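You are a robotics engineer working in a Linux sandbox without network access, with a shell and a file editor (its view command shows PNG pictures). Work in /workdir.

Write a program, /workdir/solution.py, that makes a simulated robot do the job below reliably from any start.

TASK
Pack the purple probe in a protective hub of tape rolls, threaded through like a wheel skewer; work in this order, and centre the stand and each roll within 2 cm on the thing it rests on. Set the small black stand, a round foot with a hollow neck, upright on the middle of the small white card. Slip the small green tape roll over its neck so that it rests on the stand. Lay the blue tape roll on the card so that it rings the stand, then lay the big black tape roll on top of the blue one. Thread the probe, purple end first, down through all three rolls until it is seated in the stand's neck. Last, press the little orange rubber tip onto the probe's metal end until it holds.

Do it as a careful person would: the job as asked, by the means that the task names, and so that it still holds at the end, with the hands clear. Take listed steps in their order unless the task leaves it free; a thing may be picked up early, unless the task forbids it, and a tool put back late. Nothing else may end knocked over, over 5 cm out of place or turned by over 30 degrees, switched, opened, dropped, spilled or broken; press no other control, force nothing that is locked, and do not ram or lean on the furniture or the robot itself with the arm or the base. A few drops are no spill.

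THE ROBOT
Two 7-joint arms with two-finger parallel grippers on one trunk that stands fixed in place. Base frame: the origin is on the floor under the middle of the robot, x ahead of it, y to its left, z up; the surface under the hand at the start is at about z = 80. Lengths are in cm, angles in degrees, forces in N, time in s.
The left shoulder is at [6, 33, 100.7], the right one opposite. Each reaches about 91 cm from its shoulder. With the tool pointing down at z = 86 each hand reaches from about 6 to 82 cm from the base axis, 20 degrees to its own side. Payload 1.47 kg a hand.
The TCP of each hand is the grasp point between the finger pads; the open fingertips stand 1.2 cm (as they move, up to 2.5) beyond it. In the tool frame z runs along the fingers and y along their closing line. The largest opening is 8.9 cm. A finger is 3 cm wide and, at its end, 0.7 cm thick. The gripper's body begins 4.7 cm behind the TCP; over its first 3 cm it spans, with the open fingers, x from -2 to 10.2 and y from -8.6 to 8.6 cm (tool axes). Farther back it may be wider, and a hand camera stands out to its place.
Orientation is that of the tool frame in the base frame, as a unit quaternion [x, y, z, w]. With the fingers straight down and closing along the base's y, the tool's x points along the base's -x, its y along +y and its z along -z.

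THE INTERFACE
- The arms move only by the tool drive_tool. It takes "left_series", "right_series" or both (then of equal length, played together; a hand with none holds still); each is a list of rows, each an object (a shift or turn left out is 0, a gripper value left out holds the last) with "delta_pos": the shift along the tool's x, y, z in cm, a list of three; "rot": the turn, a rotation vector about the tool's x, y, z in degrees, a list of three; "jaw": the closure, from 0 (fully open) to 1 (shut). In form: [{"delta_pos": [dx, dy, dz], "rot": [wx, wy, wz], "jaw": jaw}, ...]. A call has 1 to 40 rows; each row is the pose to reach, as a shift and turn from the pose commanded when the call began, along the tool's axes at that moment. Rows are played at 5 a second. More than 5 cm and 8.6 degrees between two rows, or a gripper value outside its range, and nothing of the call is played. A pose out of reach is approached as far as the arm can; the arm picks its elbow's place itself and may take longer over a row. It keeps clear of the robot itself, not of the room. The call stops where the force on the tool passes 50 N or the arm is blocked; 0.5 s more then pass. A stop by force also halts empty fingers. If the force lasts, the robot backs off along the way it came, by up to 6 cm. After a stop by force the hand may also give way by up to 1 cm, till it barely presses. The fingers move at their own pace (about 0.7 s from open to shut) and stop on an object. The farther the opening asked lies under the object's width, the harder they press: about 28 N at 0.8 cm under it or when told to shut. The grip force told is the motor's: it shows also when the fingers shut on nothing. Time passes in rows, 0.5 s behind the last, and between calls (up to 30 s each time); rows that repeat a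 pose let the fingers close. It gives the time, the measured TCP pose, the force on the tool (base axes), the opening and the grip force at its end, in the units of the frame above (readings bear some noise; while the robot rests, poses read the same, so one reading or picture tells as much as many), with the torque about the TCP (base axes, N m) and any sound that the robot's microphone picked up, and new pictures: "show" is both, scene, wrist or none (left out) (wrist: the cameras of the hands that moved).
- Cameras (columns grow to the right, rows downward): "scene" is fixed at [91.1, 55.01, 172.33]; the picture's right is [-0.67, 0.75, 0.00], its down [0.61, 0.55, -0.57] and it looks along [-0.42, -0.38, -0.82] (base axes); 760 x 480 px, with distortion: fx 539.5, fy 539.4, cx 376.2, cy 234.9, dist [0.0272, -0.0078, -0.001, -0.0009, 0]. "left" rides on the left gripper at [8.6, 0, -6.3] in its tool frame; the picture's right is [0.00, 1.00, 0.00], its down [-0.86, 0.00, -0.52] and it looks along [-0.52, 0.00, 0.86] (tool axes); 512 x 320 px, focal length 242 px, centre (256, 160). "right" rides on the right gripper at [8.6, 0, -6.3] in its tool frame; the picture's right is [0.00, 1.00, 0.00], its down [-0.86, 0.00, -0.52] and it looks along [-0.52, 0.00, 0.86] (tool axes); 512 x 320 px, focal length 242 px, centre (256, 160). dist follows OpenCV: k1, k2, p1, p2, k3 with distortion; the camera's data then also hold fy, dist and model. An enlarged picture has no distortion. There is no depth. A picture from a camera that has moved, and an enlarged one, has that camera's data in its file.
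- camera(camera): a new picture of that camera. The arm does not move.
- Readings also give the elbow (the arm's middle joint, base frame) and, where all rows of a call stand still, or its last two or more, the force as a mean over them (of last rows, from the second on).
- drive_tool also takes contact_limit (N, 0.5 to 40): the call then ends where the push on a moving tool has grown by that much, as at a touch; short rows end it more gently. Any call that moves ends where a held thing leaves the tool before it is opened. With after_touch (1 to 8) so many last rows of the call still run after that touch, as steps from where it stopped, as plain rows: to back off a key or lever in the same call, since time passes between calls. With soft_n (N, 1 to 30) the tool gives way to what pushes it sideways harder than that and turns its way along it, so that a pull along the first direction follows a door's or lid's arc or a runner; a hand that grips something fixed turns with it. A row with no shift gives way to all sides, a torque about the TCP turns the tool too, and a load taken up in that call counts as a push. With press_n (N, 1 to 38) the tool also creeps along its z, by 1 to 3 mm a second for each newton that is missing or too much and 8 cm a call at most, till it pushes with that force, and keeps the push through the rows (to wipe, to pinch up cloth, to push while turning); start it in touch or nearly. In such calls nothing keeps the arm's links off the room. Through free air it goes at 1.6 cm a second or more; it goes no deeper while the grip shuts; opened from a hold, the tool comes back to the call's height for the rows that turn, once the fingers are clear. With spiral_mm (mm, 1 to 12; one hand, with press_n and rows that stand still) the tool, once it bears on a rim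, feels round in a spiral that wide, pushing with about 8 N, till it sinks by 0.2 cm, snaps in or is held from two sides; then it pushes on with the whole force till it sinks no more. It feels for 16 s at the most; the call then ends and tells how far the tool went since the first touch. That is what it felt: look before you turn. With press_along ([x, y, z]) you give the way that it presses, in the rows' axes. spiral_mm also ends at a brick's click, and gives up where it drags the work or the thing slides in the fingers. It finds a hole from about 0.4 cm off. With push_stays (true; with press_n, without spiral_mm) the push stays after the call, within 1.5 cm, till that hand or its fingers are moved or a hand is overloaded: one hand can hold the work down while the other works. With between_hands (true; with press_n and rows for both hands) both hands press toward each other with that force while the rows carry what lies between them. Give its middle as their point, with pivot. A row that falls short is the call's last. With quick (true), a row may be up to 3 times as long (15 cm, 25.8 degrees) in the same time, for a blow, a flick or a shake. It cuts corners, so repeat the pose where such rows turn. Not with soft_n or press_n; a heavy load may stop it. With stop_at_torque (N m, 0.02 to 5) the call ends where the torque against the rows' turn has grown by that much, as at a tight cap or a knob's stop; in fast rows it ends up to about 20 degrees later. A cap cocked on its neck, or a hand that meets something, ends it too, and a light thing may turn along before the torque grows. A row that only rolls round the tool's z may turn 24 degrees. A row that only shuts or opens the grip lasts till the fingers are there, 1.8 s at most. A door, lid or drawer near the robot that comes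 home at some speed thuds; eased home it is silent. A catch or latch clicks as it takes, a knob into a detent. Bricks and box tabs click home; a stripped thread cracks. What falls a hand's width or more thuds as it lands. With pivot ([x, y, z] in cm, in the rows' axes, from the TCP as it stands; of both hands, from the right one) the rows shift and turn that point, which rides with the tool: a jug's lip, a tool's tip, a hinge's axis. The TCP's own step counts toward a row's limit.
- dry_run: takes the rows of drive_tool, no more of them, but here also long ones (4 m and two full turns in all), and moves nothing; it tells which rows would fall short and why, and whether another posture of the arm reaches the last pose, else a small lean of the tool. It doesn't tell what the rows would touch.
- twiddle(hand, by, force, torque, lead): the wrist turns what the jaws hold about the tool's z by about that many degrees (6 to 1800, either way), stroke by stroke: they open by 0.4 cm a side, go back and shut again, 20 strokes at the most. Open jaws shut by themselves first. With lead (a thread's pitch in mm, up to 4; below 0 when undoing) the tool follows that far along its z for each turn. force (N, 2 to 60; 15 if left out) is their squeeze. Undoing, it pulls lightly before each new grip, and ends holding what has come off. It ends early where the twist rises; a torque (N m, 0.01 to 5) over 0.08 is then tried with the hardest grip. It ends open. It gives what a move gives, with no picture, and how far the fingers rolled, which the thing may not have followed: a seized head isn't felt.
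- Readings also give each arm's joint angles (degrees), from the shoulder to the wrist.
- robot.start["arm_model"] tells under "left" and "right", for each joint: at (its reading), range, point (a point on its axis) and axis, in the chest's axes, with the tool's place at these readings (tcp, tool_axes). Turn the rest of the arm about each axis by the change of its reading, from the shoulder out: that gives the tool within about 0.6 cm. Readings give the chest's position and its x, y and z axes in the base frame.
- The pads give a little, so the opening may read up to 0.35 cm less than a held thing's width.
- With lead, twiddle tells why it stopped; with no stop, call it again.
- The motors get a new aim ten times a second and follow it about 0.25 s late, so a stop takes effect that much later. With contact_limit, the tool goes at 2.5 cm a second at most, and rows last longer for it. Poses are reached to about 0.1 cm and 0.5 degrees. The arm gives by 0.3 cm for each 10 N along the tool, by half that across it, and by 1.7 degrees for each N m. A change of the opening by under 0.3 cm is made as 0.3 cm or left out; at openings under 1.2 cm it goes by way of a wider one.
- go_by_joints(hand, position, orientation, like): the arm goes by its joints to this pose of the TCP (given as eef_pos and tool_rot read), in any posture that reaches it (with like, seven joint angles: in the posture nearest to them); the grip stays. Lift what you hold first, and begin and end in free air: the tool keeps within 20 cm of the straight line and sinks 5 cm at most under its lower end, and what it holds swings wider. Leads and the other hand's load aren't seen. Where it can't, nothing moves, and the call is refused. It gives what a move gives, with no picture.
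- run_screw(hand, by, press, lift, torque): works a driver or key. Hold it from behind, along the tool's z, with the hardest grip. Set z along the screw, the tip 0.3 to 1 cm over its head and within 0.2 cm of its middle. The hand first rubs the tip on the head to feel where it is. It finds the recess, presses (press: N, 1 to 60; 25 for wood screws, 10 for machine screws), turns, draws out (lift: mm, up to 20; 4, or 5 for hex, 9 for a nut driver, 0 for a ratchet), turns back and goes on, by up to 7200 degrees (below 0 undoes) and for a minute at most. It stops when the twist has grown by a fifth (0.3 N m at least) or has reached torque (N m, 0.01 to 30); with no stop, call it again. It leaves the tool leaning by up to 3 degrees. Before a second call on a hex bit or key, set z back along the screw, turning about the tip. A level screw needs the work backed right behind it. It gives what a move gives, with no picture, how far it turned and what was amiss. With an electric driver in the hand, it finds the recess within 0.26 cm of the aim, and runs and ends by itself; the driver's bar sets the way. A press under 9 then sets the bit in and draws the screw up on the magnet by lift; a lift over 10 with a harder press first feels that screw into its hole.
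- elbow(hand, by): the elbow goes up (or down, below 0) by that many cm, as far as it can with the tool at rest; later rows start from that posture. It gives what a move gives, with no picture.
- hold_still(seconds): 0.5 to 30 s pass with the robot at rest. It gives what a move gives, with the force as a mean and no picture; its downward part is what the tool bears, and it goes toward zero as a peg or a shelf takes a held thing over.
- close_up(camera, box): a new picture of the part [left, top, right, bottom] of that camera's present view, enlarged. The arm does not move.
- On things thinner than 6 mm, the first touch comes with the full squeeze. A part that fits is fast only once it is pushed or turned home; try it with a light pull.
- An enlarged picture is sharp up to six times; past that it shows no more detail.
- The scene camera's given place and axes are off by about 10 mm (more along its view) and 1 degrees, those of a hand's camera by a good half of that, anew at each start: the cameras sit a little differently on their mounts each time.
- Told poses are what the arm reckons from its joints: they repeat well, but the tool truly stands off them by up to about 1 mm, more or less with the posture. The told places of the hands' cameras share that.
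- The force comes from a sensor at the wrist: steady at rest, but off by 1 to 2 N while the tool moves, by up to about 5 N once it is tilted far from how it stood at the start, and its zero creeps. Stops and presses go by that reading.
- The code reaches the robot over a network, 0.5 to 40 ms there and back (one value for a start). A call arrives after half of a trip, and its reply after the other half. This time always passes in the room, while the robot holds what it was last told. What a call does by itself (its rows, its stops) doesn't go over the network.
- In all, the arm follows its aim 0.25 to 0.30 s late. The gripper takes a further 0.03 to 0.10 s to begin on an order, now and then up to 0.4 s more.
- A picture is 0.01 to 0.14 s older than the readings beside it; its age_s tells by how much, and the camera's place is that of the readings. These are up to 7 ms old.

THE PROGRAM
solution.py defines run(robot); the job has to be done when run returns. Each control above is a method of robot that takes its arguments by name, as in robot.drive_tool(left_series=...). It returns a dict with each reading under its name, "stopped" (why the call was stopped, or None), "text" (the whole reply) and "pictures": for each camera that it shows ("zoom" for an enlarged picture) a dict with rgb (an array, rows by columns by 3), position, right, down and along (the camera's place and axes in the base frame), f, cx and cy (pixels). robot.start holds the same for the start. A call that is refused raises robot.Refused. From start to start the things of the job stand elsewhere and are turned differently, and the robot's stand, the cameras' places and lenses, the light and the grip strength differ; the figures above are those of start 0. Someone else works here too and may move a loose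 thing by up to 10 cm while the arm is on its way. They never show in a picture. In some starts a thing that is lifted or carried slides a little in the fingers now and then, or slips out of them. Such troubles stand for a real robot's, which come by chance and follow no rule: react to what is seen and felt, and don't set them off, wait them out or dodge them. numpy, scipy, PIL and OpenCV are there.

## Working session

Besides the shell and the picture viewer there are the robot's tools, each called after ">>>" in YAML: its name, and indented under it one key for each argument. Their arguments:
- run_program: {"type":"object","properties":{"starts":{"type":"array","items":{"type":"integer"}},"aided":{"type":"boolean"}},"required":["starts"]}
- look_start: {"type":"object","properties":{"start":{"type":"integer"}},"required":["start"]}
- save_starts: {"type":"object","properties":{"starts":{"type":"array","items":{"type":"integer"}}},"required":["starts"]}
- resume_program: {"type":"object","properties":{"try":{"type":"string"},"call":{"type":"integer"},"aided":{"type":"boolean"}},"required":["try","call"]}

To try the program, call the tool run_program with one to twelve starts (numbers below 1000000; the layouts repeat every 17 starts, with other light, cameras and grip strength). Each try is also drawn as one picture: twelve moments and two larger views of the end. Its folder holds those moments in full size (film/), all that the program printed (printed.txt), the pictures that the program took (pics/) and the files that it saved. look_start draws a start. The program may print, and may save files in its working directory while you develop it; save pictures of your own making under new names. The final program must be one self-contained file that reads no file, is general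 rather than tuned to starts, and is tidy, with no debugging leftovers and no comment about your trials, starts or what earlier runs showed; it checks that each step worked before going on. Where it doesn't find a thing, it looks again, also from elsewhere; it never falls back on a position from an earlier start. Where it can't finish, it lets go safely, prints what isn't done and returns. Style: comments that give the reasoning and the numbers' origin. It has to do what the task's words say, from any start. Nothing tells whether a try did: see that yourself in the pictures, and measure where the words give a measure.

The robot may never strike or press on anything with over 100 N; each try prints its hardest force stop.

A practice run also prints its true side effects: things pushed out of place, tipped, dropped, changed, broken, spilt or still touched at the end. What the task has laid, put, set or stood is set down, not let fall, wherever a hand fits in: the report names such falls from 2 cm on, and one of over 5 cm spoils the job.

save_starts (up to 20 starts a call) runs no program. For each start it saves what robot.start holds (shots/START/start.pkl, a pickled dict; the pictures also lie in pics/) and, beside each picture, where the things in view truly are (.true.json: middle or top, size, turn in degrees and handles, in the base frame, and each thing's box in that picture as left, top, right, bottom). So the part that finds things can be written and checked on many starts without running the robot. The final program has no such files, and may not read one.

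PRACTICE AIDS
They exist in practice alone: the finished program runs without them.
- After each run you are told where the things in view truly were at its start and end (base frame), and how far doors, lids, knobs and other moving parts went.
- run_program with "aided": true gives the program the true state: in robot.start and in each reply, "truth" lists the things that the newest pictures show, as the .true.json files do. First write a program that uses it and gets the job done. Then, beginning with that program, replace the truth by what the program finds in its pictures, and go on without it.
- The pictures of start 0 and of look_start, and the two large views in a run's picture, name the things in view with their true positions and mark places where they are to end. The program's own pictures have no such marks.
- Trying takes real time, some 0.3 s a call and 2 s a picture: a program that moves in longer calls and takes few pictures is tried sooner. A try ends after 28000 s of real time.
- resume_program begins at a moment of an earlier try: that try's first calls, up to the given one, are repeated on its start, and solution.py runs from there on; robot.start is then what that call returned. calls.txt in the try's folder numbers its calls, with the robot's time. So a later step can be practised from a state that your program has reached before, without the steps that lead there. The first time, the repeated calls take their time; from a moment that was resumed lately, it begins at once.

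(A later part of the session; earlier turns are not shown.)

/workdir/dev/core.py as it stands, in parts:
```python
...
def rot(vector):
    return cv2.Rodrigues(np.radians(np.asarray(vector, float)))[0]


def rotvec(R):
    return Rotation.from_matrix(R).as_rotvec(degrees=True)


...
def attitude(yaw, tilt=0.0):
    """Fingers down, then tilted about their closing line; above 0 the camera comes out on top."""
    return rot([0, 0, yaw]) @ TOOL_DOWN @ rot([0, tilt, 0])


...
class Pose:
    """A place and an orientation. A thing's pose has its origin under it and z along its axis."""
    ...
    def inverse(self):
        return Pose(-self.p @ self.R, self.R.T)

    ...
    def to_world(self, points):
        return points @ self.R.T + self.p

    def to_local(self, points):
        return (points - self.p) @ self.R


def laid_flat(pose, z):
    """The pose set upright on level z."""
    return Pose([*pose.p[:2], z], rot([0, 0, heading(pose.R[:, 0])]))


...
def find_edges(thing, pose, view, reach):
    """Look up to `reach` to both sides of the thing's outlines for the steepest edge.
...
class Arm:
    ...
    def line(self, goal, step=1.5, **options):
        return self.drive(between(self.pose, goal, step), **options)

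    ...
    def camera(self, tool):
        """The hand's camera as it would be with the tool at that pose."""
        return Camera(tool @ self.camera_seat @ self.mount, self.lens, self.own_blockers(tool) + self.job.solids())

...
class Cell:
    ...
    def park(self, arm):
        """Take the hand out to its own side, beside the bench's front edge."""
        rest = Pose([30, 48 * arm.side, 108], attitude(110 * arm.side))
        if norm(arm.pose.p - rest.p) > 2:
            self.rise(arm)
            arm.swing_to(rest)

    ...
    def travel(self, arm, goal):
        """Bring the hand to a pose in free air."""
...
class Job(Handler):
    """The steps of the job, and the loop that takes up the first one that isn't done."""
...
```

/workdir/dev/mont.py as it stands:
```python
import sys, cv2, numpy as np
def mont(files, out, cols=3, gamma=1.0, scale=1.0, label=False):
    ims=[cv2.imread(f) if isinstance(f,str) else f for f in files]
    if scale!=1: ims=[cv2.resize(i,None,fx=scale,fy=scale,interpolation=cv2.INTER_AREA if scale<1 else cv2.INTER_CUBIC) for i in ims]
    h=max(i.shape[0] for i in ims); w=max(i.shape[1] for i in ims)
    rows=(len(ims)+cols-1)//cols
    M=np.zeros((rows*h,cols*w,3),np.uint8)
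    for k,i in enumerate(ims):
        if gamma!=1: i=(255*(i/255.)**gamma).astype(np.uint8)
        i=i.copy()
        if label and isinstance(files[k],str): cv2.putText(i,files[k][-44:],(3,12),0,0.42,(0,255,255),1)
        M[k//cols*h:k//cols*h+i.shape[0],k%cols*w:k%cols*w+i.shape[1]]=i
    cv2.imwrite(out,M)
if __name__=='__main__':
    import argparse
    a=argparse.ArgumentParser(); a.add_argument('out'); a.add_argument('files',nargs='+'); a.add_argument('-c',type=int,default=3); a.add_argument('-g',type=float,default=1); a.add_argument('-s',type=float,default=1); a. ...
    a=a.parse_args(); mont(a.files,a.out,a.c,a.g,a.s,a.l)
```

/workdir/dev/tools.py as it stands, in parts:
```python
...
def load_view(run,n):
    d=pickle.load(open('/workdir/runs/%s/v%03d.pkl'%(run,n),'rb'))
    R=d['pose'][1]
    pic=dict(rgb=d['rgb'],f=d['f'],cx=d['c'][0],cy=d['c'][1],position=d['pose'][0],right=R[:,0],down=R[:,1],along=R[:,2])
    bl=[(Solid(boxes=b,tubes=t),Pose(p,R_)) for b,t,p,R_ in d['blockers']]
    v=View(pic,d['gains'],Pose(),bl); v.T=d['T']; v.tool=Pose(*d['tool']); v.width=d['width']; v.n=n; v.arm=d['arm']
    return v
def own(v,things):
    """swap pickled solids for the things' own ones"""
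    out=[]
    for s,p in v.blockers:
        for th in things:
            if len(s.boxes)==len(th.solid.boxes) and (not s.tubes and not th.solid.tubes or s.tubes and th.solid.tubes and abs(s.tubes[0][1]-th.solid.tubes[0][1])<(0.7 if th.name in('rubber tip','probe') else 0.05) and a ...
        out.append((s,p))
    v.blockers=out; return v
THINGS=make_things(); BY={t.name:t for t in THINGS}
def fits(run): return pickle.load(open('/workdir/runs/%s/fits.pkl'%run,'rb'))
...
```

```bash
cd /workdir/dev; cat tools.py; cat t_card.py; cat show.py; head -40 ../runs/027_start15/log.txt | cut -c1-170; python3 show.py -c 4 027_start15:13,14,15,16,17,18,19,20
```

```text
import sys; sys.path.insert(0,'/workdir/dev')
from core import *
import pickle, json, glob
from mont import mont
NAMES=dict(zip(['card','stand','green roll','blue roll','black roll','probe','rubber tip'],['test log card','probe stand','insulating tape','masking tape','duct tape','touch probe','rubber tip']))
def truth_pose(th,T):
    t=T[NAMES[th.name]]; c=np.array(t['centre'],float)
    if th.name=='probe' and t['tilt']>60: R=swing(UP,-X)
    else: R=rot([0,0,t['yaw'] if th.name=='card' else 0])
    return Pose(c-R[:,2]*th.height/2,R)
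def overlay(view,items,zoom=2,gamma=0.7,reach=0.1,crop=True):
    im=np.clip(view.rgb[:,:,::-1],0,255); im=(255*(im/255)**gamma).astype(np.uint8)
    allp=np.vstack([view.project(p.to_world(o.points)) for th,p in items for o in th.outlines])
    if crop:
        c=(allp.min(0)+allp.max(0))/2; h=max((allp.max(0)-allp.min(0)).max()*0.58,8); zoom=200/h
        M=np.array([[zoom,0,200-zoom*c[0]],[0,zoom,200-zoom*c[1]]]); size=(400,400)
    else:
        M=np.array([[zoom,0,0],[0,zoom,0.]]); size=tuple(int(v) for v in view.size*zoom)
    im=cv2.warpAffine(im,M,size,flags=cv2.INTER_CUBIC)
    for th,p in items:
        for o in th.outlines:
            pl,n=trace(view,p.to_world(o.points)); ok=view.shows(pl,th,p)&(p.to_local(pl)[:,2]>o.root)
            for u,k in zip(view.project(pl)@M[:,:2].T+M[:,2],ok):
                if abs(u).max()<5000: cv2.circle(im,(int(u[0]*16),int(u[1]*16)),14,(0,255,255) if k else (0,0,255),-1,cv2.LINE_AA,4)
    return im
def label(im,*lines):
    for i,s in enumerate(lines): cv2.putText(im,s,(3,13+14*i),0,0.43,(0,0,0),3); cv2.putText(im,s,(3,13+14*i),0,0.43,(255,255,255),1)
    return im

def load_view(run,n):
    d=pickle.load(open('/workdir/runs/%s/v%03d.pkl'%(run,n),'rb'))
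    R=d['pose'][1]
    pic=dict(rgb=d['rgb'],f=d['f'],cx=d['c'][0],cy=d['c'][1],position=d['pose'][0],right=R[:,0],down=R[:,1],along=R[:,2])
    bl=[(Solid(boxes=b,tubes=t),Pose(p,R_)) for b,t,p,R_ in d['blockers']]
    v=View(pic,d['gains'],Pose(),bl); v.T=d['T']; v.tool=Pose(*d['tool']); v.width=d['width']; v.n=n; v.arm=d['arm']
    return v
def own(v,things):
    """swap pickled solids for the things' own ones"""
    out=[]
    for s,p in v.blockers:
        for th in things:
            if len(s.boxes)==len(th.solid.boxes) and (not s.tubes and not th.solid.tubes or s.tubes and th.solid.tubes and abs(s.tubes[0][1]-th.solid.tubes[0][1])<(0.7 if th.name in('rubber tip','probe') else 0.05) and abs(s.tubes[0][3]-th.solid.tubes[0][3])<0.02): s=th.solid
        out.append((s,p))
    v.blockers=out; return v
THINGS=make_things(); BY={t.name:t for t in THINGS}
def fits(run): return pickle.load(open('/workdir/runs/%s/fits.pkl'%run,'rb'))
def sheet(ims,cols,out='/workdir/pics/a.png'):
    h=max(i.shape[0] for i in ims); w=max(i.shape[1] for i in ims)
    M=np.zeros(((len(ims)+cols-1)//cols*h,cols*w,3),np.uint8)
    for k,i in enumerate(ims): M[k//cols*h:k//cols*h+i.shape[0],k%cols*w:k%cols*w+i.shape[1]]=i
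    cv2.imwrite(out,M)
def show(run,n,k=0,crop=False,name=None):
    v=own(load_view(run,n),THINGS); f=[f for f in fits(run) if f['n']==n and name in(None,f['name'])]
    if not f: return label(np.ascontiguousarray((255*np.clip(v.rgb[:,:,::-1]/255,0,1)**.7).astype(np.uint8)),'%s v%d'%(run,n))
    f=max(f,key=lambda f:f['q']) if k is None else f[k]
    return label(overlay(v,[(BY[f['name']],Pose(*f['pose']))],zoom=1,crop=crop),'%s v%d %s q%.2f'%(run,n,f['who'],f['q']))
from tools import *
for s in range(17):
    st=pickle.load(open('/workdir/shots/%d/start.pkl'%s,'rb'))
    class R: start=st
    job=Job(R); T={}
    for f in glob.glob('/workdir/shots/%d/pics/*.true.json'%s):
        d=json.load(open(f)); 
        for t in (d if isinstance(d,list) else d.get('things',[])): T[t['name']]=t
    out=[]
    for arm in job.arms:
        v=View(st['pictures'][arm.name],arm.gains,Pose(),arm.camera(arm.pose).blockers); arm.snap=lambda v=v:v
        k=job.find_fixtures(arm)
        seeds=card_seeds(v,BENCH_LOW,BENCH_HIGH,80)
        out.append((arm.name[0],job.fixtures[0][1].p[:2].round(1).tolist() if k else None,sorted({tuple(p.p[:2].round().astype(int).tolist()) for p in seeds})))
    print(s,np.round(T['test log card']['centre'][:2]) if 'test log card' in T else T.keys(),out)
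# show.py [-c cols] run:n[,n..] ...
from tools import *
a=sys.argv[1:]; cols=3
if a[0]=='-c': cols=int(a[1]); a=a[2:]
sheet([show(s.split(':')[0],int(n),None) for s in a for n in s.split(':')[1].split(',')],cols)
   0.0 c0 > find_fixtures left
   0.0 c1 > find_fixtures right
   2.5 c3     mv r 0  [ 29.93 -48.03 107.95] w 8.87 F [ 0.2  0.1 -0.3] J [ -31  -38   -1  132    0   86 -101] 
   8.5 c4     mv l 27  [ 57.93  21.93 108.4 ] w 8.87 F [-0.9  0.8 -0.8] J [ 30 -12 -14 121 -16  41  24] 
   8.5 c4 > find_fixtures left
   8.5 c5    knob [78.55 29.28 80.  ]
   8.5 c7   fit v5 confirm card q 0.49 [51.07 18.09 80.05] tilt 0.0 moved [-0.07 -0.03  0.  ] ERR [ 0.37 -0.01  0.05] ttilt 0
   8.5 c7   fit v5 confirm card q 1.00 [50.9  18.   78.39] tilt 0.7 moved [-0.24 -0.12 -1.66] ERR [ 0.2  -0.1  -1.61] ttilt 0
   8.5 c7 > calibrate left
  13.5 c8     mv l 18  [ 50.95  18.02 103.93] w 8.87 F [ 0.  -0.2 -0.1] J [  41   -1  -23  106    0   75 -100] 
  15.5 c10     mv l 6  [53.73 23.25 92.65] w 8.87 F [ 0.1 -0.3  0.2] J [  31   16  -32  107   31   75 -132] 
  17.2 c12     mv l 4  [50.9  17.97 90.07] w 8.87 F [-0.3 -0.2  0. ] J [  46    6  -29  122    4   52 -103] 
  21.0 c14     mv l 15  [50.9  17.97 89.99] w 8.87 F [ 0.1 -0.3  0.3] J [ 49   6 -31 122   4  52  -3] 
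  24.7 c16     mv l 15  [50.91 18.01 90.01] w 8.87 F [ 0.1  0.3 -0.2] J [ 58   7 -41 122   6  53  96] 
  27.1 c18     mv l 4  [50.04 12.16 92.69] w 8.87 F [-0.5 -0.3  0.6] J [ 71  17 -40 108 -13  69 119] 
  29.1 c20     mv l 6  [ 50.91  18.04 104.02] w 8.87 F [-0.1 -0.1  0.1] J [ 63  -2 -44 106  -1  75 101] 
  29.1 c21    mount [ 0.02  0.12 -1.54] [-0.11 -0.26 -0.11] table 80.04
  29.1 c21 > calibrate right
  30.0 c22     mv l 1  [ 50.94  17.96 105.99] w 8.87 F [ 0.  -0.2 -0.2] J [ 62  -1 -43 103  -1  78 101] 
  34.8 c23     mv l 0  [ 30.03  48.06 108.  ] w 8.87 F [0.  0.3 0.4] J [ -31  -38   -1  131   -1   87 -101] 
  40.7 c24     mv r 26  [ 46.15  12.71 104.15] w 8.87 F [0.3 0.  0. ] J [  4  19  53  94 -20  59 -88] 
  42.8 c26     mv r 6  [53.43 12.03 92.92] w 8.87 F [ 0.3  0.1 -0.2] J [  -1   46   53   81  -10   60 -108] 
  44.5 c28     mv r 4  [48.69 15.94 90.17] w 8.87 F [ 0.2  0.3 -0.2] J [ 16  33  40  96 -30  44 -82] 
  48.3 c30     mv r 15  [48.8  15.81 90.02] w 8.87 F [ 0.   0.3 -0.1] J [ 31  29  21  97 -15  40   9] 
  52.1 c32     mv r 15  [48.72 15.85 90.06] w 8.87 F [-0.1  0.3  0. ] J [ 47  27   2  98  -2  39 102] 
  53.8 c34     mv r 4  [44.34 20.03 93.02] w 8.87 F [-0.3  0.7  0.3] J [ 68  34  -8  80 -25  62 128] 
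  55.9 c36     mv r 6  [ 45.99  12.71 104.03] w 8.87 F [ 0.   0.  -0.3] J [ 51  12  -2  95   0  56 100] 
  55.9 c37 > search card
  56.9 c38     mv r 1  [ 45.98  12.73 105.98] w 8.87 F [ 0.2  0.3 -0.3] J [ 51  12  -2  92   0  60 100] 
  61.6 c39     mv r 0  [ 29.97 -47.99 108.  ] w 8.87 F [0.1 0.1 0. ] J [ -31  -38   -1  132    0   86 -101] 
  65.0 c40     mv l 14  [ 46.62  18.01 108.36] w 8.87 F [-0.9  0.9 -0.9] J [-39 -51  48 135  40  55  -8] 
  65.0 c42   fit v21 confirm card q 1.00 [50.79 18.08 80.09] tilt 0.0 moved [ 0.   -0.03  0.  ] ERR [ 0.09 -0.02  0.09] ttilt 0
  65.0 c42   fit v21 confirm card q 1.00 [50.79 18.08 80.1 ] tilt 0.4 moved [-0.   -0.03  0.  ] ERR [ 0.09 -0.02  0.1 ] ttilt 0
  68.9 c43     mv l 0  [ 30.05  48.04 107.99] w 8.87 F [0.2 0.  0. ] J [ -31  -38   -1  132    0   86 -102] 
  74.7 c44     mv r 26  [ 45.93  12.76 104.06] w 8.87 F [-0.2  0.4 -0.2] J [  5  18  51  94 -18  59 -89] 
  76.8 c46     mv r 6  [53.54 11.97 93.  ] w 8.87 F [ 0.1  0.1 -0.4] J [  -1   46   53   81  -10   60 -108] 
  78.6 c48     mv r 4  [48.83 15.86 90.07] w 8.87 F [0.3 0.6 0. ] J [ 16  33  39  96 -29  43 -82] 
  82.5 c50     mv r 15  [48.83 15.8  89.91] w 8.87 F [ 0.   0.  -0.4] J [ 31  29  20  97 -15  40   9] 
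  86.3 c52     mv r 15  [48.82 15.96 90.23] w 8.87 F [-0.4  1.1  0.4] J [ 47  27   2  97  -2  39 101] 
  88.0 c54     mv r 4  [44.42 19.99 92.95] w 8.87 F [0.1 0.3 0.3] J [ 68  34  -9  80 -25  62 128] 
```

View /workdir/dev/pics/a.png

```text
The path /workdir/dev/pics/a.png does not exist. Please provide a valid path.
```

View /workdir/pics/a.png

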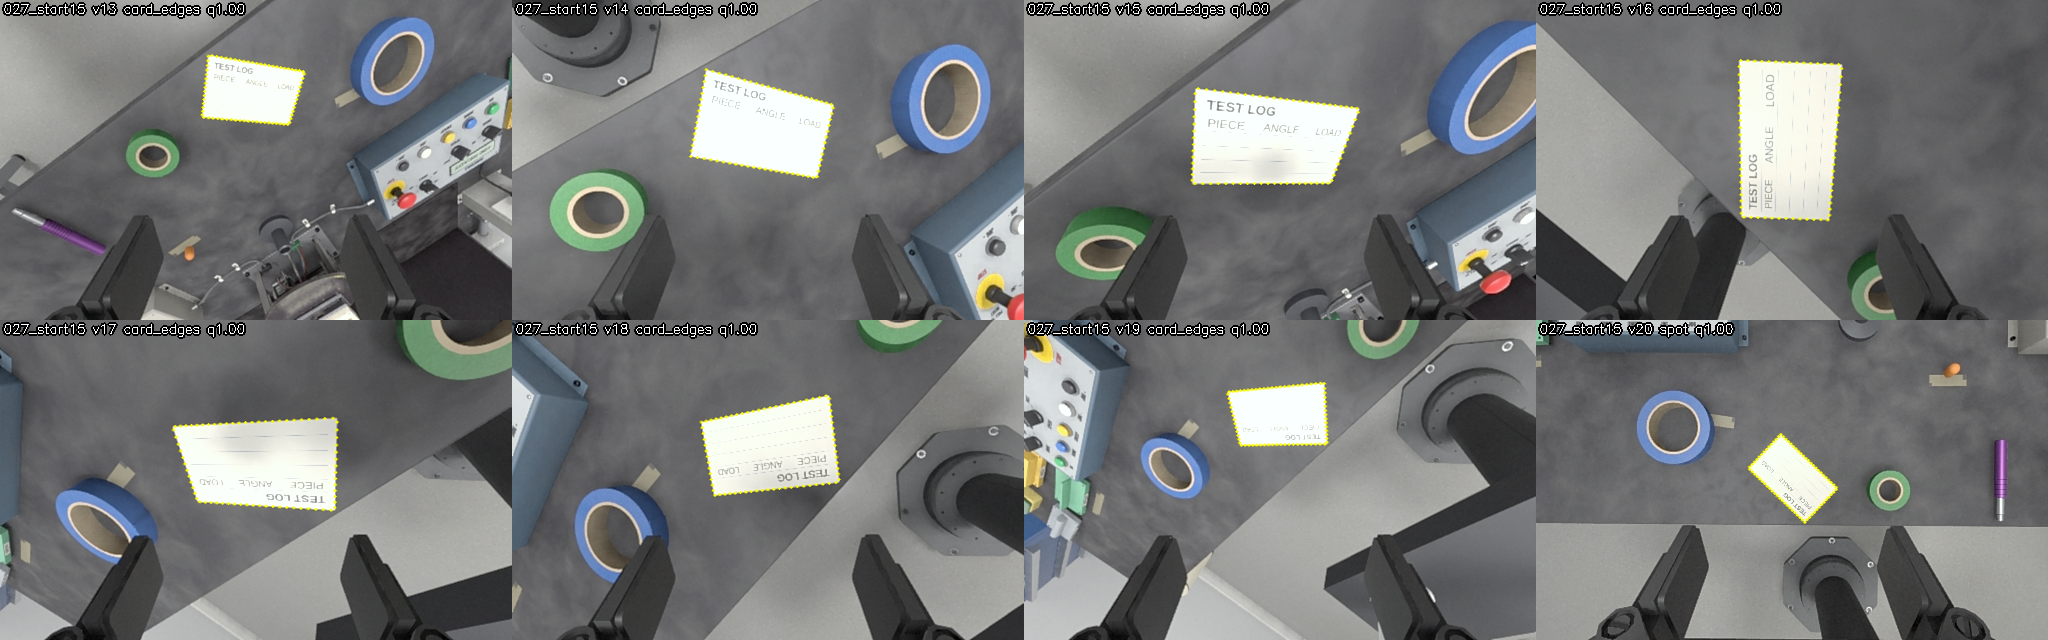

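```bash
cd /workdir/dev; cat > t_cal.py <<'EOF'
from tools import *
import os,re
card=BY['card']
def sight(run):
    F=[f for f in fits(run) if f['who']=='card_edges']
    last={}
    for f in F: last[f['n']]=f
    groups=[]; prev=None
    for n,f in sorted(last.items()):
        v=own(load_view(run,n),THINGS)
        if f['q']<0.6: continue
        pose=Pose(*f['pose'])
        places, planes, _, clear, _ = find_edges(card, pose, v, 0.15)
        true = (np.abs(np.sum(planes * (places - v.pose.p), axis=1)) < 0.06) & (clear > 0.9)
        s=(v.pose, pose.to_local(places[true]), planes[true] @ v.pose.R)
        if prev is None or prev[0]!=v.arm or n-prev[1]>1: groups.append((v.arm,pose,[]))
        groups[-1][2].append(s); prev=(v.arm,n)
    return groups
def cal(c0,S,slack):
    def unpack(x): return Pose(x[:3], rot(x[3:6])), Pose(c0.p + x[6:9], rot([0, 0, x[9]]) @ c0.R)
    def parts(x):
        m,c=unpack(x); return [np.sum(pl*(t@m).to_local(c.to_world(p)),axis=1) for t,p,pl in S]
    misses=lambda x: np.concatenate(parts(x))
    x = least_squares(lambda x: np.r_[misses(x) / 0.2, x[:6] / 0.6, x[8] / slack], np.zeros(10)).x
    return unpack(x),misses(x).std(),[np.sqrt((p**2).mean()) for p in parts(x)]
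if __name__=='__main__':
  np.set_printoptions(suppress=True,precision=2,linewidth=200)
  for run in sys.argv[1:]:
    run=os.path.basename(run); table=80
    for k,(arm,p,S) in enumerate(sight(run)):
        (m,c),sd,per=cal(laid_flat(p,table),S,0.05 if k==0 else 0.005)
        if k==0: table=c.p[2]
        (m2,c2),sd2,_=cal(laid_flat(p,table),S,0.5)
        print(run,arm[0],len(S),'sd %.3f'%sd,m.p,rotvec(m.R),c.p,'| free sd %.3f z %.2f'%(sd2,c2.p[2]),np.array(per))
EOF
python3 t_cal.py 027_start15 018_start15 ../runs/024_* ../runs/025_* ../runs/026_* ../runs/027_start{0,5,10,11}
```

```text
027_start15 l 7 sd 0.033 [ 0.02  0.12 -1.54] [-0.11 -0.26 -0.11] [50.7  18.08 80.04] | free sd 0.030 z 80.12 [0.02 0.05 0.05 0.02 0.01 0.01 0.03]
027_start15 r 7 sd 0.104 [ 0.14 -0.07 -0.81] [0.57 0.15 0.18] [50.72 18.23 80.03] | free sd 0.045 z 79.42 [0.03 0.12 0.11 0.03 0.09 0.18 0.09]
027_start15 r 7 sd 0.083 [ 0.34  0.01 -0.82] [ 0.66 -0.28  0.11] [50.69 18.23 80.04] | free sd 0.055 z 79.62 [0.08 0.13 0.07 0.06 0.11 0.07 0.03]
027_start15 r 7 sd 0.092 [ 0.13 -0.12 -0.79] [0.47 0.1  0.23] [50.74 18.24 80.04] | free sd 0.070 z 79.64 [0.05 0.03 0.07 0.04 0.08 0.18 0.1 ]
018_start15 l 7 sd 0.198 [ 0.2  -0.47 -1.94] [-0.61 -0.68  0.23] [75.51 63.75 80.39] | free sd 0.161 z 81.27 [0.14 0.31 0.13 0.15 0.22 0.27 0.09]
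018_start15 l 7 sd 0.045 [-0.07  0.19 -1.85] [-0.35  0.   -0.2 ] [50.7  18.09 80.39] | free sd 0.018 z 80.04 [0.03 0.08 0.04 0.03 0.02 0.06 0.03]
018_start15 r 7 sd 0.132 [ 0.32 -0.06 -1.13] [ 0.31 -0.23  0.07] [50.64 18.18 80.39] | free sd 0.053 z 79.59 [0.04 0.12 0.07 0.07 0.15 0.26 0.09]
018_start15 r 7 sd 0.096 [ 0.11 -0.03 -1.11] [0.22 0.2  0.31] [50.63 18.21 80.39] | free sd 0.052 z 79.85 [0.03 0.07 0.08 0.03 0.09 0.19 0.09]
024_start101 l 7 sd 0.024 [ 0.36  0.67 -0.66] [0.36 0.44 0.23] [54.28 17.6  79.99] | free sd 0.024 z 79.96 [0.03 0.02 0.03 0.02 0.01 0.01 0.03]
024_start101 r 7 sd 0.020 [-0.08 -0.16 -0.11] [-0.2  -0.13  0.12] [54.07 17.48 79.99] | free sd 0.020 z 79.97 [0.03 0.01 0.01 0.02 0.02 0.01 0.02]
024_start102 l 7 sd 0.056 [ 0.21  0.31 -0.06] [ 0.95 -0.01 -0.08] [55.68  7.7  79.98] | free sd 0.056 z 79.94 [0.04 0.03 0.11 0.05 0.05 0.04 0.03]
024_start102 r 7 sd 0.034 [ 0.   -0.2  -0.65] [ 0.02  0.05 -0.07] [55.6   7.86 79.98] | free sd 0.033 z 79.91 [0.04 0.03 0.04 0.04 0.03 0.03 0.03]
024_start103 r 7 sd 0.054 [0.36 0.19 0.96] [0.06 0.24 0.26] [ 48.02 -10.38  80.05] | free sd 0.053 z 80.14 [0.05 0.03 0.08 0.01 0.04 0.04 0.08]
024_start103 l 7 sd 0.122 [ 0.13  0.   -0.45] [ 0.17  0.33 -0.36] [ 47.75 -10.49  80.05] | free sd 0.121 z 79.94 [0.05 0.15 0.14 0.02 0.16 0.18 0.06]
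024_start103 l 7 sd 0.060 [ 0.37  0.12 -0.42] [ 0.36 -0.24 -0.61] [ 47.68 -10.53  80.05] | free sd 0.033 z 79.69 [0.02 0.05 0.05 0.04 0.05 0.12 0.05]
024_start104 l 7 sd 0.019 [-0.   -0.1  -0.17] [-0.07 -0.28 -0.18] [44.79  9.51 80.  ] | free sd 0.019 z 80.00 [0.03 0.01 0.01 0.02 0.01 0.01 0.03]
024_start104 r 7 sd 0.021 [-0.31  0.38 -0.96] [ 0.06 -0.14 -0.01] [44.76  9.36 80.  ] | free sd 0.013 z 79.87 [0.02 0.03 0.02 0.02 0.02 0.02 0.02]
024_start105 r 7 sd 0.025 [ 0.45 -0.19  0.19] [ 0.65 -0.28 -0.13] [39.82 -3.61 80.03] | free sd 0.024 z 80.08 [0.02 0.02 0.04 0.03 0.02 0.02 0.02]
024_start105 l 7 sd 0.041 [ 0.31  0.42 -0.47] [ 0.33  0.08 -0.07] [39.84 -3.47 80.03] | free sd 0.039 z 79.95 [0.05 0.04 0.01 0.02 0.04 0.07 0.04]
024_start106 l 7 sd 0.015 [-0.   -0.08  0.5 ] [ 0.21 -0.04 -0.01] [46.57  4.43 80.01] | free sd 0.015 z 80.03 [0.02 0.02 0.01 0.01 0.01 0.01 0.02]
024_start106 r 7 sd 0.027 [-0.15  0.04 -0.12] [ 0.65 -0.18 -0.08] [46.75  4.28 80.01] | free sd 0.020 z 79.87 [0.02 0.03 0.03 0.01 0.02 0.04 0.03]
024_start107 l 7 sd 0.018 [ 0.33 -0.37  1.61] [ 0.38 -0.02 -0.07] [51.53  3.19 80.01] | free sd 0.018 z 80.02 [0.03 0.01 0.02 0.01 0.03 0.01 0.02]
024_start107 r 7 sd 0.021 [-0.36 -0.25 -0.42] [ 0.09 -0.13 -0.11] [51.74  3.15 80.01] | free sd 0.020 z 79.95 [0.02 0.02 0.01 0.02 0.02 0.02 0.03]
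024_start108 r 7 sd 0.041 [ 0.37 -0.15  0.05] [-0.12 -0.15 -0.36] [44.33 -7.58 79.94] | free sd 0.039 z 79.85 [0.03 0.03 0.05 0.04 0.02 0.05 0.05]
024_start108 l 7 sd 0.057 [ 0.45 -0.66  0.11] [-0.08  0.64  0.14] [44.25 -7.41 79.94] | free sd 0.037 z 79.61 [0.03 0.11 0.08 0.03 0.02 0.05 0.02]
024_start109 r 7 sd 0.024 [-0.42 -0.6  -0.51] [0.07 0.04 0.08] [41.5  -2.78 79.98] | free sd 0.023 z 79.93 [0.04 0.01 0.02 0.02 0.02 0.01 0.03]
024_start109 l 7 sd 0.012 [0.26 0.05 0.08] [ 0.16 -0.16 -0.17] [41.38 -2.69 79.98] | free sd 0.012 z 79.98 [0.01 0.01 0.01 0.01 0.01 0.01 0.02]
025_start12 l 7 sd 0.017 [-0.08 -0.15 -0.93] [-0.3   0.01 -0.02] [49.83 12.82 79.98] | free sd 0.017 z 79.95 [0.02 0.01 0.01 0.01 0.01 0.02 0.02]
025_start12 r 7 sd 0.027 [-0.44 -0.41  0.6 ] [ 0.01 -0.71 -0.38] [49.81 12.67 79.98] | free sd 0.017 z 79.85 [0.02 0.04 0.02 0.03 0.03 0.04 0.02]
025_start6 r 7 sd 0.018 [-0.29 -0.51 -0.3 ] [ 0.29 -0.57 -0.2 ] [44.13 -7.53 79.95] | free sd 0.015 z 79.87 [0.01 0.01 0.01 0.01 0.02 0.03 0.02]
025_start6 l 7 sd 0.027 [ 0.27 -0.17 -0.46] [-0.31 -0.12 -0.05] [44.34 -7.42 79.95] | free sd 0.022 z 80.07 [0.02 0.01 0.02 0.04 0.02 0.04 0.02]
025_start7 r 7 sd 0.030 [-0.15  0.47  0.56] [-0.09 -0.08 -0.15] [41.38 -2.92 79.94] | free sd 0.024 z 79.81 [0.03 0.05 0.03 0.02 0.02 0.03 0.02]
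025_start7 l 7 sd 0.032 [-0.07 -0.02 -0.01] [-0.08 -0.19 -0.07] [41.44 -2.71 79.94] | free sd 0.032 z 79.89 [0.03 0.06 0.02 0.01 0.01 0.03 0.03]
026_start3 r 7 sd 0.018 [ 0.2  -0.63  0.36] [-0.42  0.   -0.04] [40.01 -3.55 79.98] | free sd 0.017 z 79.95 [0.03 0.02 0.01 0.01 0.01 0.01 0.02]
026_start3 l 7 sd 0.021 [-0.04 -0.29 -0.36] [-0.04 -0.42 -0.38] [39.8  -3.51 79.98] | free sd 0.021 z 80.00 [0.02 0.01 0.02 0.03 0.02 0.02 0.03]
026_start4 l 2 sd 0.010 [-0.02 -0.62  1.6 ] [0.64 0.15 0.08] [46.11  4.45 80.02] | free sd 0.013 z 80.37 [0.01 0.01]
026_start4 l 1 sd 0.012 [ 0.    0.44 -0.71] [-0.13  0.02  0.01] [45.42  3.55 80.02] | free sd 0.011 z 79.67 [0.01]
026_start4 l 2 sd 0.014 [-0.05 -0.42  1.6 ] [ 0.7 -0.  -0. ] [46.82  4.33 80.02] | free sd 0.012 z 80.39 [0.02 0.01]
026_start4 l 7 sd 0.026 [-0.33 -0.33  1.64] [ 0.65 -0.06  0.09] [46.52  4.4  80.02] | free sd 0.026 z 80.04 [0.02 0.02 0.04 0.01 0.04 0.02 0.02]
026_start4 r 7 sd 0.036 [0.43 0.15 1.01] [0.27 0.56 0.13] [46.56  4.27 80.02] | free sd 0.026 z 79.83 [0.03 0.04 0.03 0.01 0.04 0.05 0.04]
026_start7 r 7 sd 0.028 [-0.21  0.42  0.52] [-0.17  0.06 -0.03] [41.39 -2.92 79.97] | free sd 0.026 z 79.90 [0.02 0.04 0.03 0.01 0.01 0.04 0.02]
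026_start7 l 7 sd 0.033 [-0.1  -0.03 -0.04] [-0.23 -0.14 -0.12] [41.41 -2.7  79.97] | free sd 0.025 z 80.11 [0.01 0.06 0.05 0.01 0.01 0.02 0.01]
027_start0 l 7 sd 0.026 [-0.05 -0.19  0.23] [0.5  0.15 0.07] [55.72  7.79 80.02] | free sd 0.025 z 80.07 [0.04 0.02 0.02 0.01 0.03 0.01 0.03]
027_start0 r 7 sd 0.027 [-0.59  0.1   0.07] [ 0.2  -0.07  0.12] [55.76  7.6  80.02] | free sd 0.022 z 79.91 [0.03 0.02 0.02 0.03 0.03 0.03 0.02]
027_start5 l 7 sd 0.019 [0.59 0.14 0.08] [ 0.64 -0.03 -0.17] [51.63  3.15 80.  ] | free sd 0.019 z 80.01 [0.03 0.01 0.01 0.01 0.01 0.01 0.03]
027_start5 r 7 sd 0.025 [ 0.35 -0.38 -0.51] [0.21 0.11 0.01] [51.57  3.25 80.  ] | free sd 0.024 z 79.96 [0.03 0.01 0.02 0.02 0.02 0.03 0.03]
027_start10 l 7 sd 0.018 [-0.73 -0.55  0.87] [-0.28 -0.31  0.11] [50.1   6.65 80.  ] | free sd 0.018 z 80.00 [0.02 0.02 0.02 0.02 0.01 0.02 0.02]
027_start10 r 7 sd 0.025 [ 0.33 -0.12 -0.99] [0.09 0.33 0.09] [50.09  6.75 80.  ] | free sd 0.018 z 79.86 [0.01 0.04 0.03 0.02 0.02 0.02 0.02]
027_start11 l 7 sd 0.021 [-0.14  0.72 -0.36] [0.04 0.15 0.19] [49.32 12.87 79.99] | free sd 0.021 z 79.97 [0.02 0.02 0.03 0.01 0.03 0.02 0.01]
027_start11 r 7 sd 0.026 [ 0.18  0.03 -1.46] [ 0.09  0.12 -0.04] [49.37 12.99 79.99] | free sd 0.016 z 79.81 [0.02 0.04 0.03 0.02 0.02 0.03 0.02]
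```

```bash
cd /workdir/dev; cat > t_cal2.py <<'EOF'
from tools import *
np.set_printoptions(suppress=True,precision=3,linewidth=200)
for run,ns in (('027_start15',list(range(6,20))+list(range(22,29))),('024_start103',range(3,28)),('024_start106',range(3,18))):
    st=pickle.load(open('/workdir/runs/%s/start.pkl'%run,'rb'))
    print(run,{k:v.get('age_s') for k,v in st['pictures'].items()})
    for n in ns:
        v=load_view(run,n); s=v.tool.inverse@v.pose
        print('  ',n,v.arm[0],s.p,rotvec(s.R))
EOF
python3 t_cal2.py; ls ../runs/027_start15 | head -20; ls ../runs/027_start15/pics | head -5; sed -n 20,40p ../runs/027_start15/calls.txt
```

```text
027_start15 {'scene': 0.112, 'right': 0.125, 'left': 0.116}
   6 l [ 8.533  0.024 -6.191] [-24.34  -24.462  87.65 ]
   7 l [ 8.567  0.034 -6.191] [-24.416 -24.47   87.622]
   8 l [ 8.501  0.011 -6.217] [-24.399 -24.342  87.679]
   9 l [ 8.501  0.013 -6.203] [-24.393 -24.353  87.662]
   10 l [ 8.483 -0.006 -6.214] [-24.334 -24.406  87.777]
   11 l [ 8.538 -0.02  -6.194] [-24.446 -24.412  87.636]
   12 l [ 8.482 -0.016 -6.209] [-24.387 -24.406  87.692]
   13 r [ 8.606  0.093 -6.271] [-24.385 -24.399  87.652]
   14 r [ 8.597  0.097 -6.294] [-24.477 -24.452  87.619]
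   15 r [ 8.578  0.088 -6.287] [-24.277 -24.45   87.598]
   16 r [ 8.713  0.024 -6.284] [-24.475 -24.346  87.615]
   17 r [ 8.641 -0.074 -6.239] [-24.369 -24.468  87.642]
   18 r [ 8.576 -0.107 -6.278] [-24.399 -24.418  87.596]
   19 r [ 8.601 -0.087 -6.277] [-24.294 -24.334  87.748]
   22 r [ 8.619  0.108 -6.269] [-24.397 -24.453  87.683]
   23 r [ 8.596  0.098 -6.251] [-24.404 -24.416  87.612]
   24 r [ 8.594  0.092 -6.289] [-24.307 -24.5    87.602]
   25 r [ 8.713  0.015 -6.278] [-24.419 -24.447  87.622]
   26 r [ 8.657 -0.061 -6.232] [-24.426 -24.465  87.708]
   27 r [ 8.58  -0.091 -6.286] [-24.433 -24.288  87.664]
   28 r [ 8.585 -0.077 -6.283] [-24.314 -24.33   87.592]
024_start103 {'scene': 0.113, 'right': 0.121, 'left': 0.134}
   3 l [ 8.653  0.017 -6.393] [-24.501 -24.428  87.562]
   4 r [ 8.611  0.162 -6.255] [-24.452 -24.419  87.59 ]
   5 r [ 8.547  0.16  -6.275] [-24.406 -24.404  87.57 ]
   6 r [ 8.573  0.166 -6.282] [-24.373 -24.395  87.547]
   7 r [ 8.795  0.022 -6.294] [-24.319 -24.399  87.526]
   8 r [ 8.626 -0.184 -6.3  ] [-24.405 -24.461  87.518]
   9 r [ 8.611 -0.16  -6.314] [-24.354 -24.395  87.622]
   10 r [ 8.609 -0.177 -6.27 ] [-24.402 -24.485  87.558]
   11 l [ 8.653 -0.015 -6.432] [-24.462 -24.42   87.546]
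   12 l [ 8.693  0.03  -6.404] [-24.479 -24.501  87.62 ]
   13 l [ 8.675  0.021 -6.448] [-24.402 -24.346  87.583]
   14 l [ 8.615  0.02  -6.444] [-24.33  -24.37   87.563]
   15 l [ 8.567 -0.011 -6.401] [-24.346 -24.35   87.606]
   16 l [ 8.616 -0.034 -6.424] [-24.392 -24.377  87.633]
   17 l [ 8.611 -0.05  -6.396] [-24.449 -24.341  87.554]
   18 r [ 8.096  0.276 -5.489] [-24.602 -24.162  87.743]
   19 r [ 8.159  0.375 -5.438] [-24.555 -24.159  87.78 ]
   20 l [ 8.653  0.014 -6.38 ] [-24.413 -24.438  87.587]
   21 l [ 8.688  0.003 -6.348] [-24.484 -24.404  87.595]
   22 l [ 8.652 -0.006 -6.447] [-24.411 -24.402  87.597]
   23 l [ 8.587  0.026 -6.413] [-24.29  -24.408  87.574]
   24 l [ 8.59  -0.051 -6.398] [-24.478 -24.388  87.596]
   25 l [ 8.651 -0.004 -6.412] [-24.485 -24.412  87.671]
   26 l [ 8.586 -0.032 -6.419] [-24.365 -24.387  87.631]
   27 l [ 8.751  0.372 -6.86 ] [-23.659 -24.446  87.115]
024_start106 {'scene': 0.073, 'right': 0.027, 'left': 0.03}
   3 l [ 8.62  0.04 -6.4 ] [-24.447 -24.339  87.598]
   4 l [ 8.626  0.066 -6.39 ] [-24.35  -24.371  87.618]
   5 l [ 8.671  0.047 -6.41 ] [-24.386 -24.347  87.59 ]
   6 l [ 8.584  0.074 -6.392] [-24.379 -24.488  87.671]
   7 l [ 8.596 -0.033 -6.419] [-24.409 -24.352  87.573]
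   8 l [ 8.603 -0.026 -6.411] [-24.349 -24.412  87.653]
   9 l [ 8.664 -0.042 -6.384] [-24.418 -24.457  87.714]
   10 l [ 8.609 -0.036 -6.423] [-24.37  -24.463  87.542]
   11 r [ 8.438  0.015 -6.303] [-24.332 -24.383  87.634]
   12 r [ 8.433  0.006 -6.34 ] [-24.38  -24.435  87.671]
   13 r [ 8.469  0.018 -6.264] [-24.447 -24.366  87.545]
   14 r [ 8.637  0.167 -6.266] [-24.274 -24.444  87.638]
   15 r [ 8.794 -0.09  -6.268] [-24.413 -24.44   87.667]
   16 r [ 8.718 -0.055 -6.206] [-24.392 -24.457  87.667]
   17 r [ 8.795 -0.094 -6.292] [-24.428 -24.484  87.63 ]
calls.txt
film
film.png
fits.pkl
log.txt
pics
printed.txt
solution.py
start.pkl
v001.pkl
v002.pkl
v003.pkl
v004.pkl
v005.pkl
v006.pkl
v007.pkl
v008.pkl
v009.pkl
v010.pkl
v011.pkl
000_left.json
000_left.png
000_right.json
000_right.png
000_scene.json
20 29.1 s drive_tool
21 29.1 s camera
22 30.0 s drive_tool
23 34.8 s go_by_joints
24 40.7 s drive_tool
25 40.7 s camera
26 42.8 s drive_tool
27 42.8 s camera
28 44.5 s drive_tool
29 44.5 s camera
30 48.3 s drive_tool
31 48.3 s camera
32 52.1 s drive_tool
33 52.1 s camera
34 53.8 s drive_tool
35 53.9 s camera
36 55.9 s drive_tool
37 56.0 s camera
38 56.9 s drive_tool
39 61.6 s go_by_joints
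40 65.0 s drive_tool
```

```bash
cd /workdir/dev; cat > t_cal3.py <<'EOF'
from t_cal import *
rows=[]
for run in sys.argv[1:]:
    run=os.path.basename(run); table=80
    st=pickle.load(open('/workdir/runs/%s/start.pkl'%run,'rb'))
    for k,(arm,p,S) in enumerate(sight(run)):
        if len(S)<6: continue
        (m2,c2),sd2,_=cal(laid_flat(p,table),S,0.5)
        rows.append((st['pictures'][arm]['age_s'],sd2,c2.p[2],run,arm))
for r in sorted(rows): print('%.3f sd %.3f z %.2f %s %s'%r)
EOF
python3 t_cal3.py 027_start15 ../runs/024_* ../runs/025_* ../runs/026_* ../runs/027_start{0,5,10,11}
```

```text
0.013 sd 0.024 z 79.96 024_start101 left
0.016 sd 0.018 z 79.86 027_start10 right
0.018 sd 0.020 z 79.95 024_start107 right
0.021 sd 0.019 z 80.01 027_start5 left
0.024 sd 0.015 z 79.88 025_start6 right
0.024 sd 0.020 z 79.97 024_start101 right
0.025 sd 0.017 z 79.95 026_start3 right
0.026 sd 0.017 z 79.85 025_start12 right
0.027 sd 0.020 z 79.87 024_start106 right
0.027 sd 0.021 z 80.00 026_start3 left
0.029 sd 0.022 z 80.07 025_start6 left
0.029 sd 0.024 z 79.96 027_start5 right
0.030 sd 0.013 z 79.87 024_start104 right
0.030 sd 0.015 z 80.03 024_start106 left
0.032 sd 0.012 z 79.98 024_start109 left
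0.032 sd 0.018 z 80.02 024_start107 left
0.037 sd 0.022 z 79.91 027_start0 right
0.038 sd 0.017 z 79.95 025_start12 left
0.040 sd 0.018 z 80.00 027_start10 left
0.043 sd 0.021 z 79.97 027_start11 left
0.045 sd 0.019 z 80.00 024_start104 left
0.048 sd 0.025 z 80.07 027_start0 left
0.052 sd 0.016 z 79.81 027_start11 right
0.055 sd 0.023 z 79.93 024_start109 right
0.075 sd 0.033 z 79.91 024_start102 right
0.080 sd 0.026 z 80.03 026_start4 left
0.082 sd 0.026 z 79.83 026_start4 right
0.085 sd 0.025 z 80.11 026_start7 left
0.085 sd 0.032 z 79.89 025_start7 left
0.094 sd 0.024 z 79.81 025_start7 right
0.094 sd 0.026 z 79.90 026_start7 right
0.095 sd 0.056 z 79.94 024_start102 left
0.096 sd 0.039 z 79.85 024_start108 right
0.105 sd 0.037 z 79.61 024_start108 left
0.116 sd 0.030 z 80.12 027_start15 left
0.119 sd 0.024 z 80.08 024_start105 right
0.121 sd 0.053 z 80.14 024_start103 right
0.125 sd 0.045 z 79.42 027_start15 right
0.125 sd 0.055 z 79.62 027_start15 right
0.125 sd 0.070 z 79.64 027_start15 right
0.127 sd 0.039 z 79.95 024_start105 left
0.134 sd 0.033 z 79.69 024_start103 left
0.134 sd 0.121 z 79.94 024_start103 left
```

```bash
cd /workdir/dev; cat > x_settle.py <<'EOF'

def run(robot):
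    import time
    job=Job(robot); arm=job.right
    job.park(job.left)
    def watch(tag):
        p0=arm.pose.p; t0=job.reply['time_s']; out=[]
        for k in range(9):
            r=robot.camera(camera='right'); 
            out.append((r.get('time_s'),np.array(r['pictures']['right']['position']),r.get('right_eef_pos'),r['pictures']['right'].get('age_s')))
            time.sleep(0.06 if k<6 else 0.3)
        print(tag,'end of call',t0,p0)
        for t,p,e,a in out: print('   ',t,(p-out[-1][1]).round(3),e,a)
    for g,tag in ((Pose([53,12,93],attitude(120,25)),'far'),(Pose([48.7,15.9,90],attitude(120,0)),'next')):
        job.travel(arm,g); watch(tag)
    arm.line(arm.pose+np.array([0.5,0.3,0])); watch('small')
    arm.line(arm.pose+np.array([0,0,3.])); watch('up3')
EOF
cat build.py; python3 build.py x_settle.py
```

```text
import glob,sys
src=''.join(open(f).read() for f in sorted(glob.glob('/workdir/dev/src/[a-y]_*.py')))
open('/workdir/dev/core.py','w').write(src)
if len(sys.argv)>1:
    extra=''.join(open(f).read() for f in sys.argv[1:] if f!='final')
    open('/workdir/solution.py','w').write(src+extra)
```

>>> run_program:
  starts: [15]
  aided: true

```text
start 15: the program ran to its end; ended at 19 s after 41 calls; force stops 0; side effects: none; picture: runs/028_start15/film.png
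truly, at the start (base frame, cm): probe stand middle [76.4, 7.5, 82.7], turned 11.0 degrees; test log card middle [50.7, 18.1, 80.0], turned 47.0 degrees; insulating tape middle [48.9, 3.0, 80.9], turned 66.0 degrees; masking tape middle [58.4, 36.5, 81.2], turned -29.0 degrees; duct tape middle [59.9, -44.7, 82.4], turned -157.0 degrees; touch probe middle [50.6, -15.0, 80.8], turned -90.0 degrees; probe stand well top [76.4, 7.5, 80.8], turned 11.0 degrees; rubber tip middle [68.0, -7.0, 81.1], turned -90.0 degrees; plus jog button middle [74.2, 32.3, 85.6], slid to -0.0 (shut 0.0, open 0.4); minus jog button middle [74.2, 36.3, 85.6], slid to -0.0 (shut 0.0, open 0.4); stop knob middle [79.3, 29.9, 87.9], slid to 0.0 (shut 0.0, open 0.8); sweep button middle [74.2, 40.7, 85.6], slid to -0.0 (shut 0.0, open 0.4)
truly, at the end (base frame, cm): probe stand middle [76.4, 7.5, 82.7], turned 11.0 degrees; test log card middle [50.7, 18.1, 80.0], turned 47.0 degrees; insulating tape middle [48.9, 3.0, 80.9], turned 66.0 degrees; masking tape middle [58.4, 36.5, 81.2], turned -29.0 degrees; duct tape middle [59.9, -44.7, 82.4], turned -157.0 degrees; touch probe middle [50.6, -15.0, 80.8], turned -90.0 degrees; probe stand well top [76.4, 7.5, 80.8], turned 11.0 degrees; plus jog button middle [74.2, 32.3, 85.6], slid to -0.0 (shut 0.0, open 0.4); rubber tip middle [68.0, -7.0, 81.1], turned -90.0 degrees; minus jog button middle [74.2, 36.3, 85.6], slid to -0.0 (shut 0.0, open 0.4); stop knob middle [79.3, 29.9, 87.9], slid to 0.0 (shut 0.0, open 0.8); angle dial middle [83.1, 35.7, 86.1], turned to 120.0 degrees (shut -120.0, open 120.0); go button middle [74.2, 48.7, 85.6], slid to -0.0 (shut 0.0, open 0.4); turntable middle [90.4, 5.0, 90.9], turned to 90.0 degrees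 (shut 0.0, open 90.0); force plate middle [92.2, 5.0, 93.7], slid to -0.0 (shut 0.0, open 0.0); white bar middle [92.2, 5.0, 95.0], turned -90.0 degrees
truly, parts that move: plus jog button slides from 0 (shut) to 4 (open) mm: -0 at the start, -0 to -0 on the way, -0 at the end; minus jog button slides from 0 (shut) to 4 (open) mm: -0 at the start, -0 to -0 on the way, -0 at the end; stop knob slides from 0 (shut) to 8 (open) mm: 0 at the start, 0 to 0 on the way, 0 at the end; sweep button slides from 0 (shut) to 4 (open) mm: -0 at the start, -0 to -0 on the way, -0 at the end; turntable turns from 0 (shut) to 90 (open) degrees: 90 at the start, 90 to 90 on the way, 90 at the end; angle dial turns from -120 (shut) to 120 (open) degrees: 120 at the start, 120 to 120 on the way, 120 at the end; force plate slides from 0 (shut) to 0 (open) mm: -0 at the start, -0 to -0 on the way, -0 at the end; meter switch turns from 0 (shut) to 60 (open) degrees: 60 at the start, 60 to 60 on the way, 60 at the end
far end of call 10.3 [53.03 11.9  92.91]
    None [ 0.01 -0.06 -0.07] None 0.105
    None [ 0.   -0.02 -0.02] None 0.118
    None [0.01 0.   0.02] None 0.109
    None [0. 0. 0.] None 0.122
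    None [ 0.    0.01 -0.01] None 0.135
    None [ 0.    0.02 -0.01] None 0.125
    None [ 0.    0.01 -0.01] None 0.106
    None [ 0.    0.01 -0.01] None 0.136
    None [0. 0. 0.] None 0.113
next end of call 13.4 [48.67 15.99 90.14]
    None [-0.01  0.01  0.02] None 0.118
    None [0.   0.01 0.01] None 0.131
    None [0. 0. 0.] None 0.121
    None [0.01 0.   0.  ] None 0.135
    None [ 0.01  0.   -0.01] None 0.125
    None [ 0.    0.   -0.01] None 0.115
    None [ 0.    0.   -0.01] None 0.118
    None [ 0.    0.   -0.01] None 0.115
    None [0. 0. 0.] None 0.136
small end of call 15.6 [49.17 16.21 90.07]
    None [ 0.   -0.01  0.01] None 0.113
    None [ 0.    0.   -0.01] None 0.127
    None [0.01 0.   0.  ] None 0.117
    None [0.01 0.   0.  ] None 0.12
    None [0.01 0.01 0.  ] None 0.11
    None [0.01 0.01 0.  ] None 0.134
    None [0.01 0.01 0.  ] None 0.114
    None [0. 0. 0.] None 0.111
    None [0. 0. 0.] None 0.131
up3 end of call 18.3 [49.12 16.22 93.03]
    None [-0.01 -0.02 -0.03] None 0.109
    None [0.   0.01 0.03] None 0.123
    None [0.   0.01 0.04] None 0.113
    None [0.01 0.01 0.03] None 0.126
    None [0.   0.01 0.02] None 0.106
    None [0.   0.01 0.01] None 0.13
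    None [0.   0.01 0.01] None 0.12
    None [0.   0.01 0.  ] None 0.117
    None [0. 0. 0.] None 0.127
```

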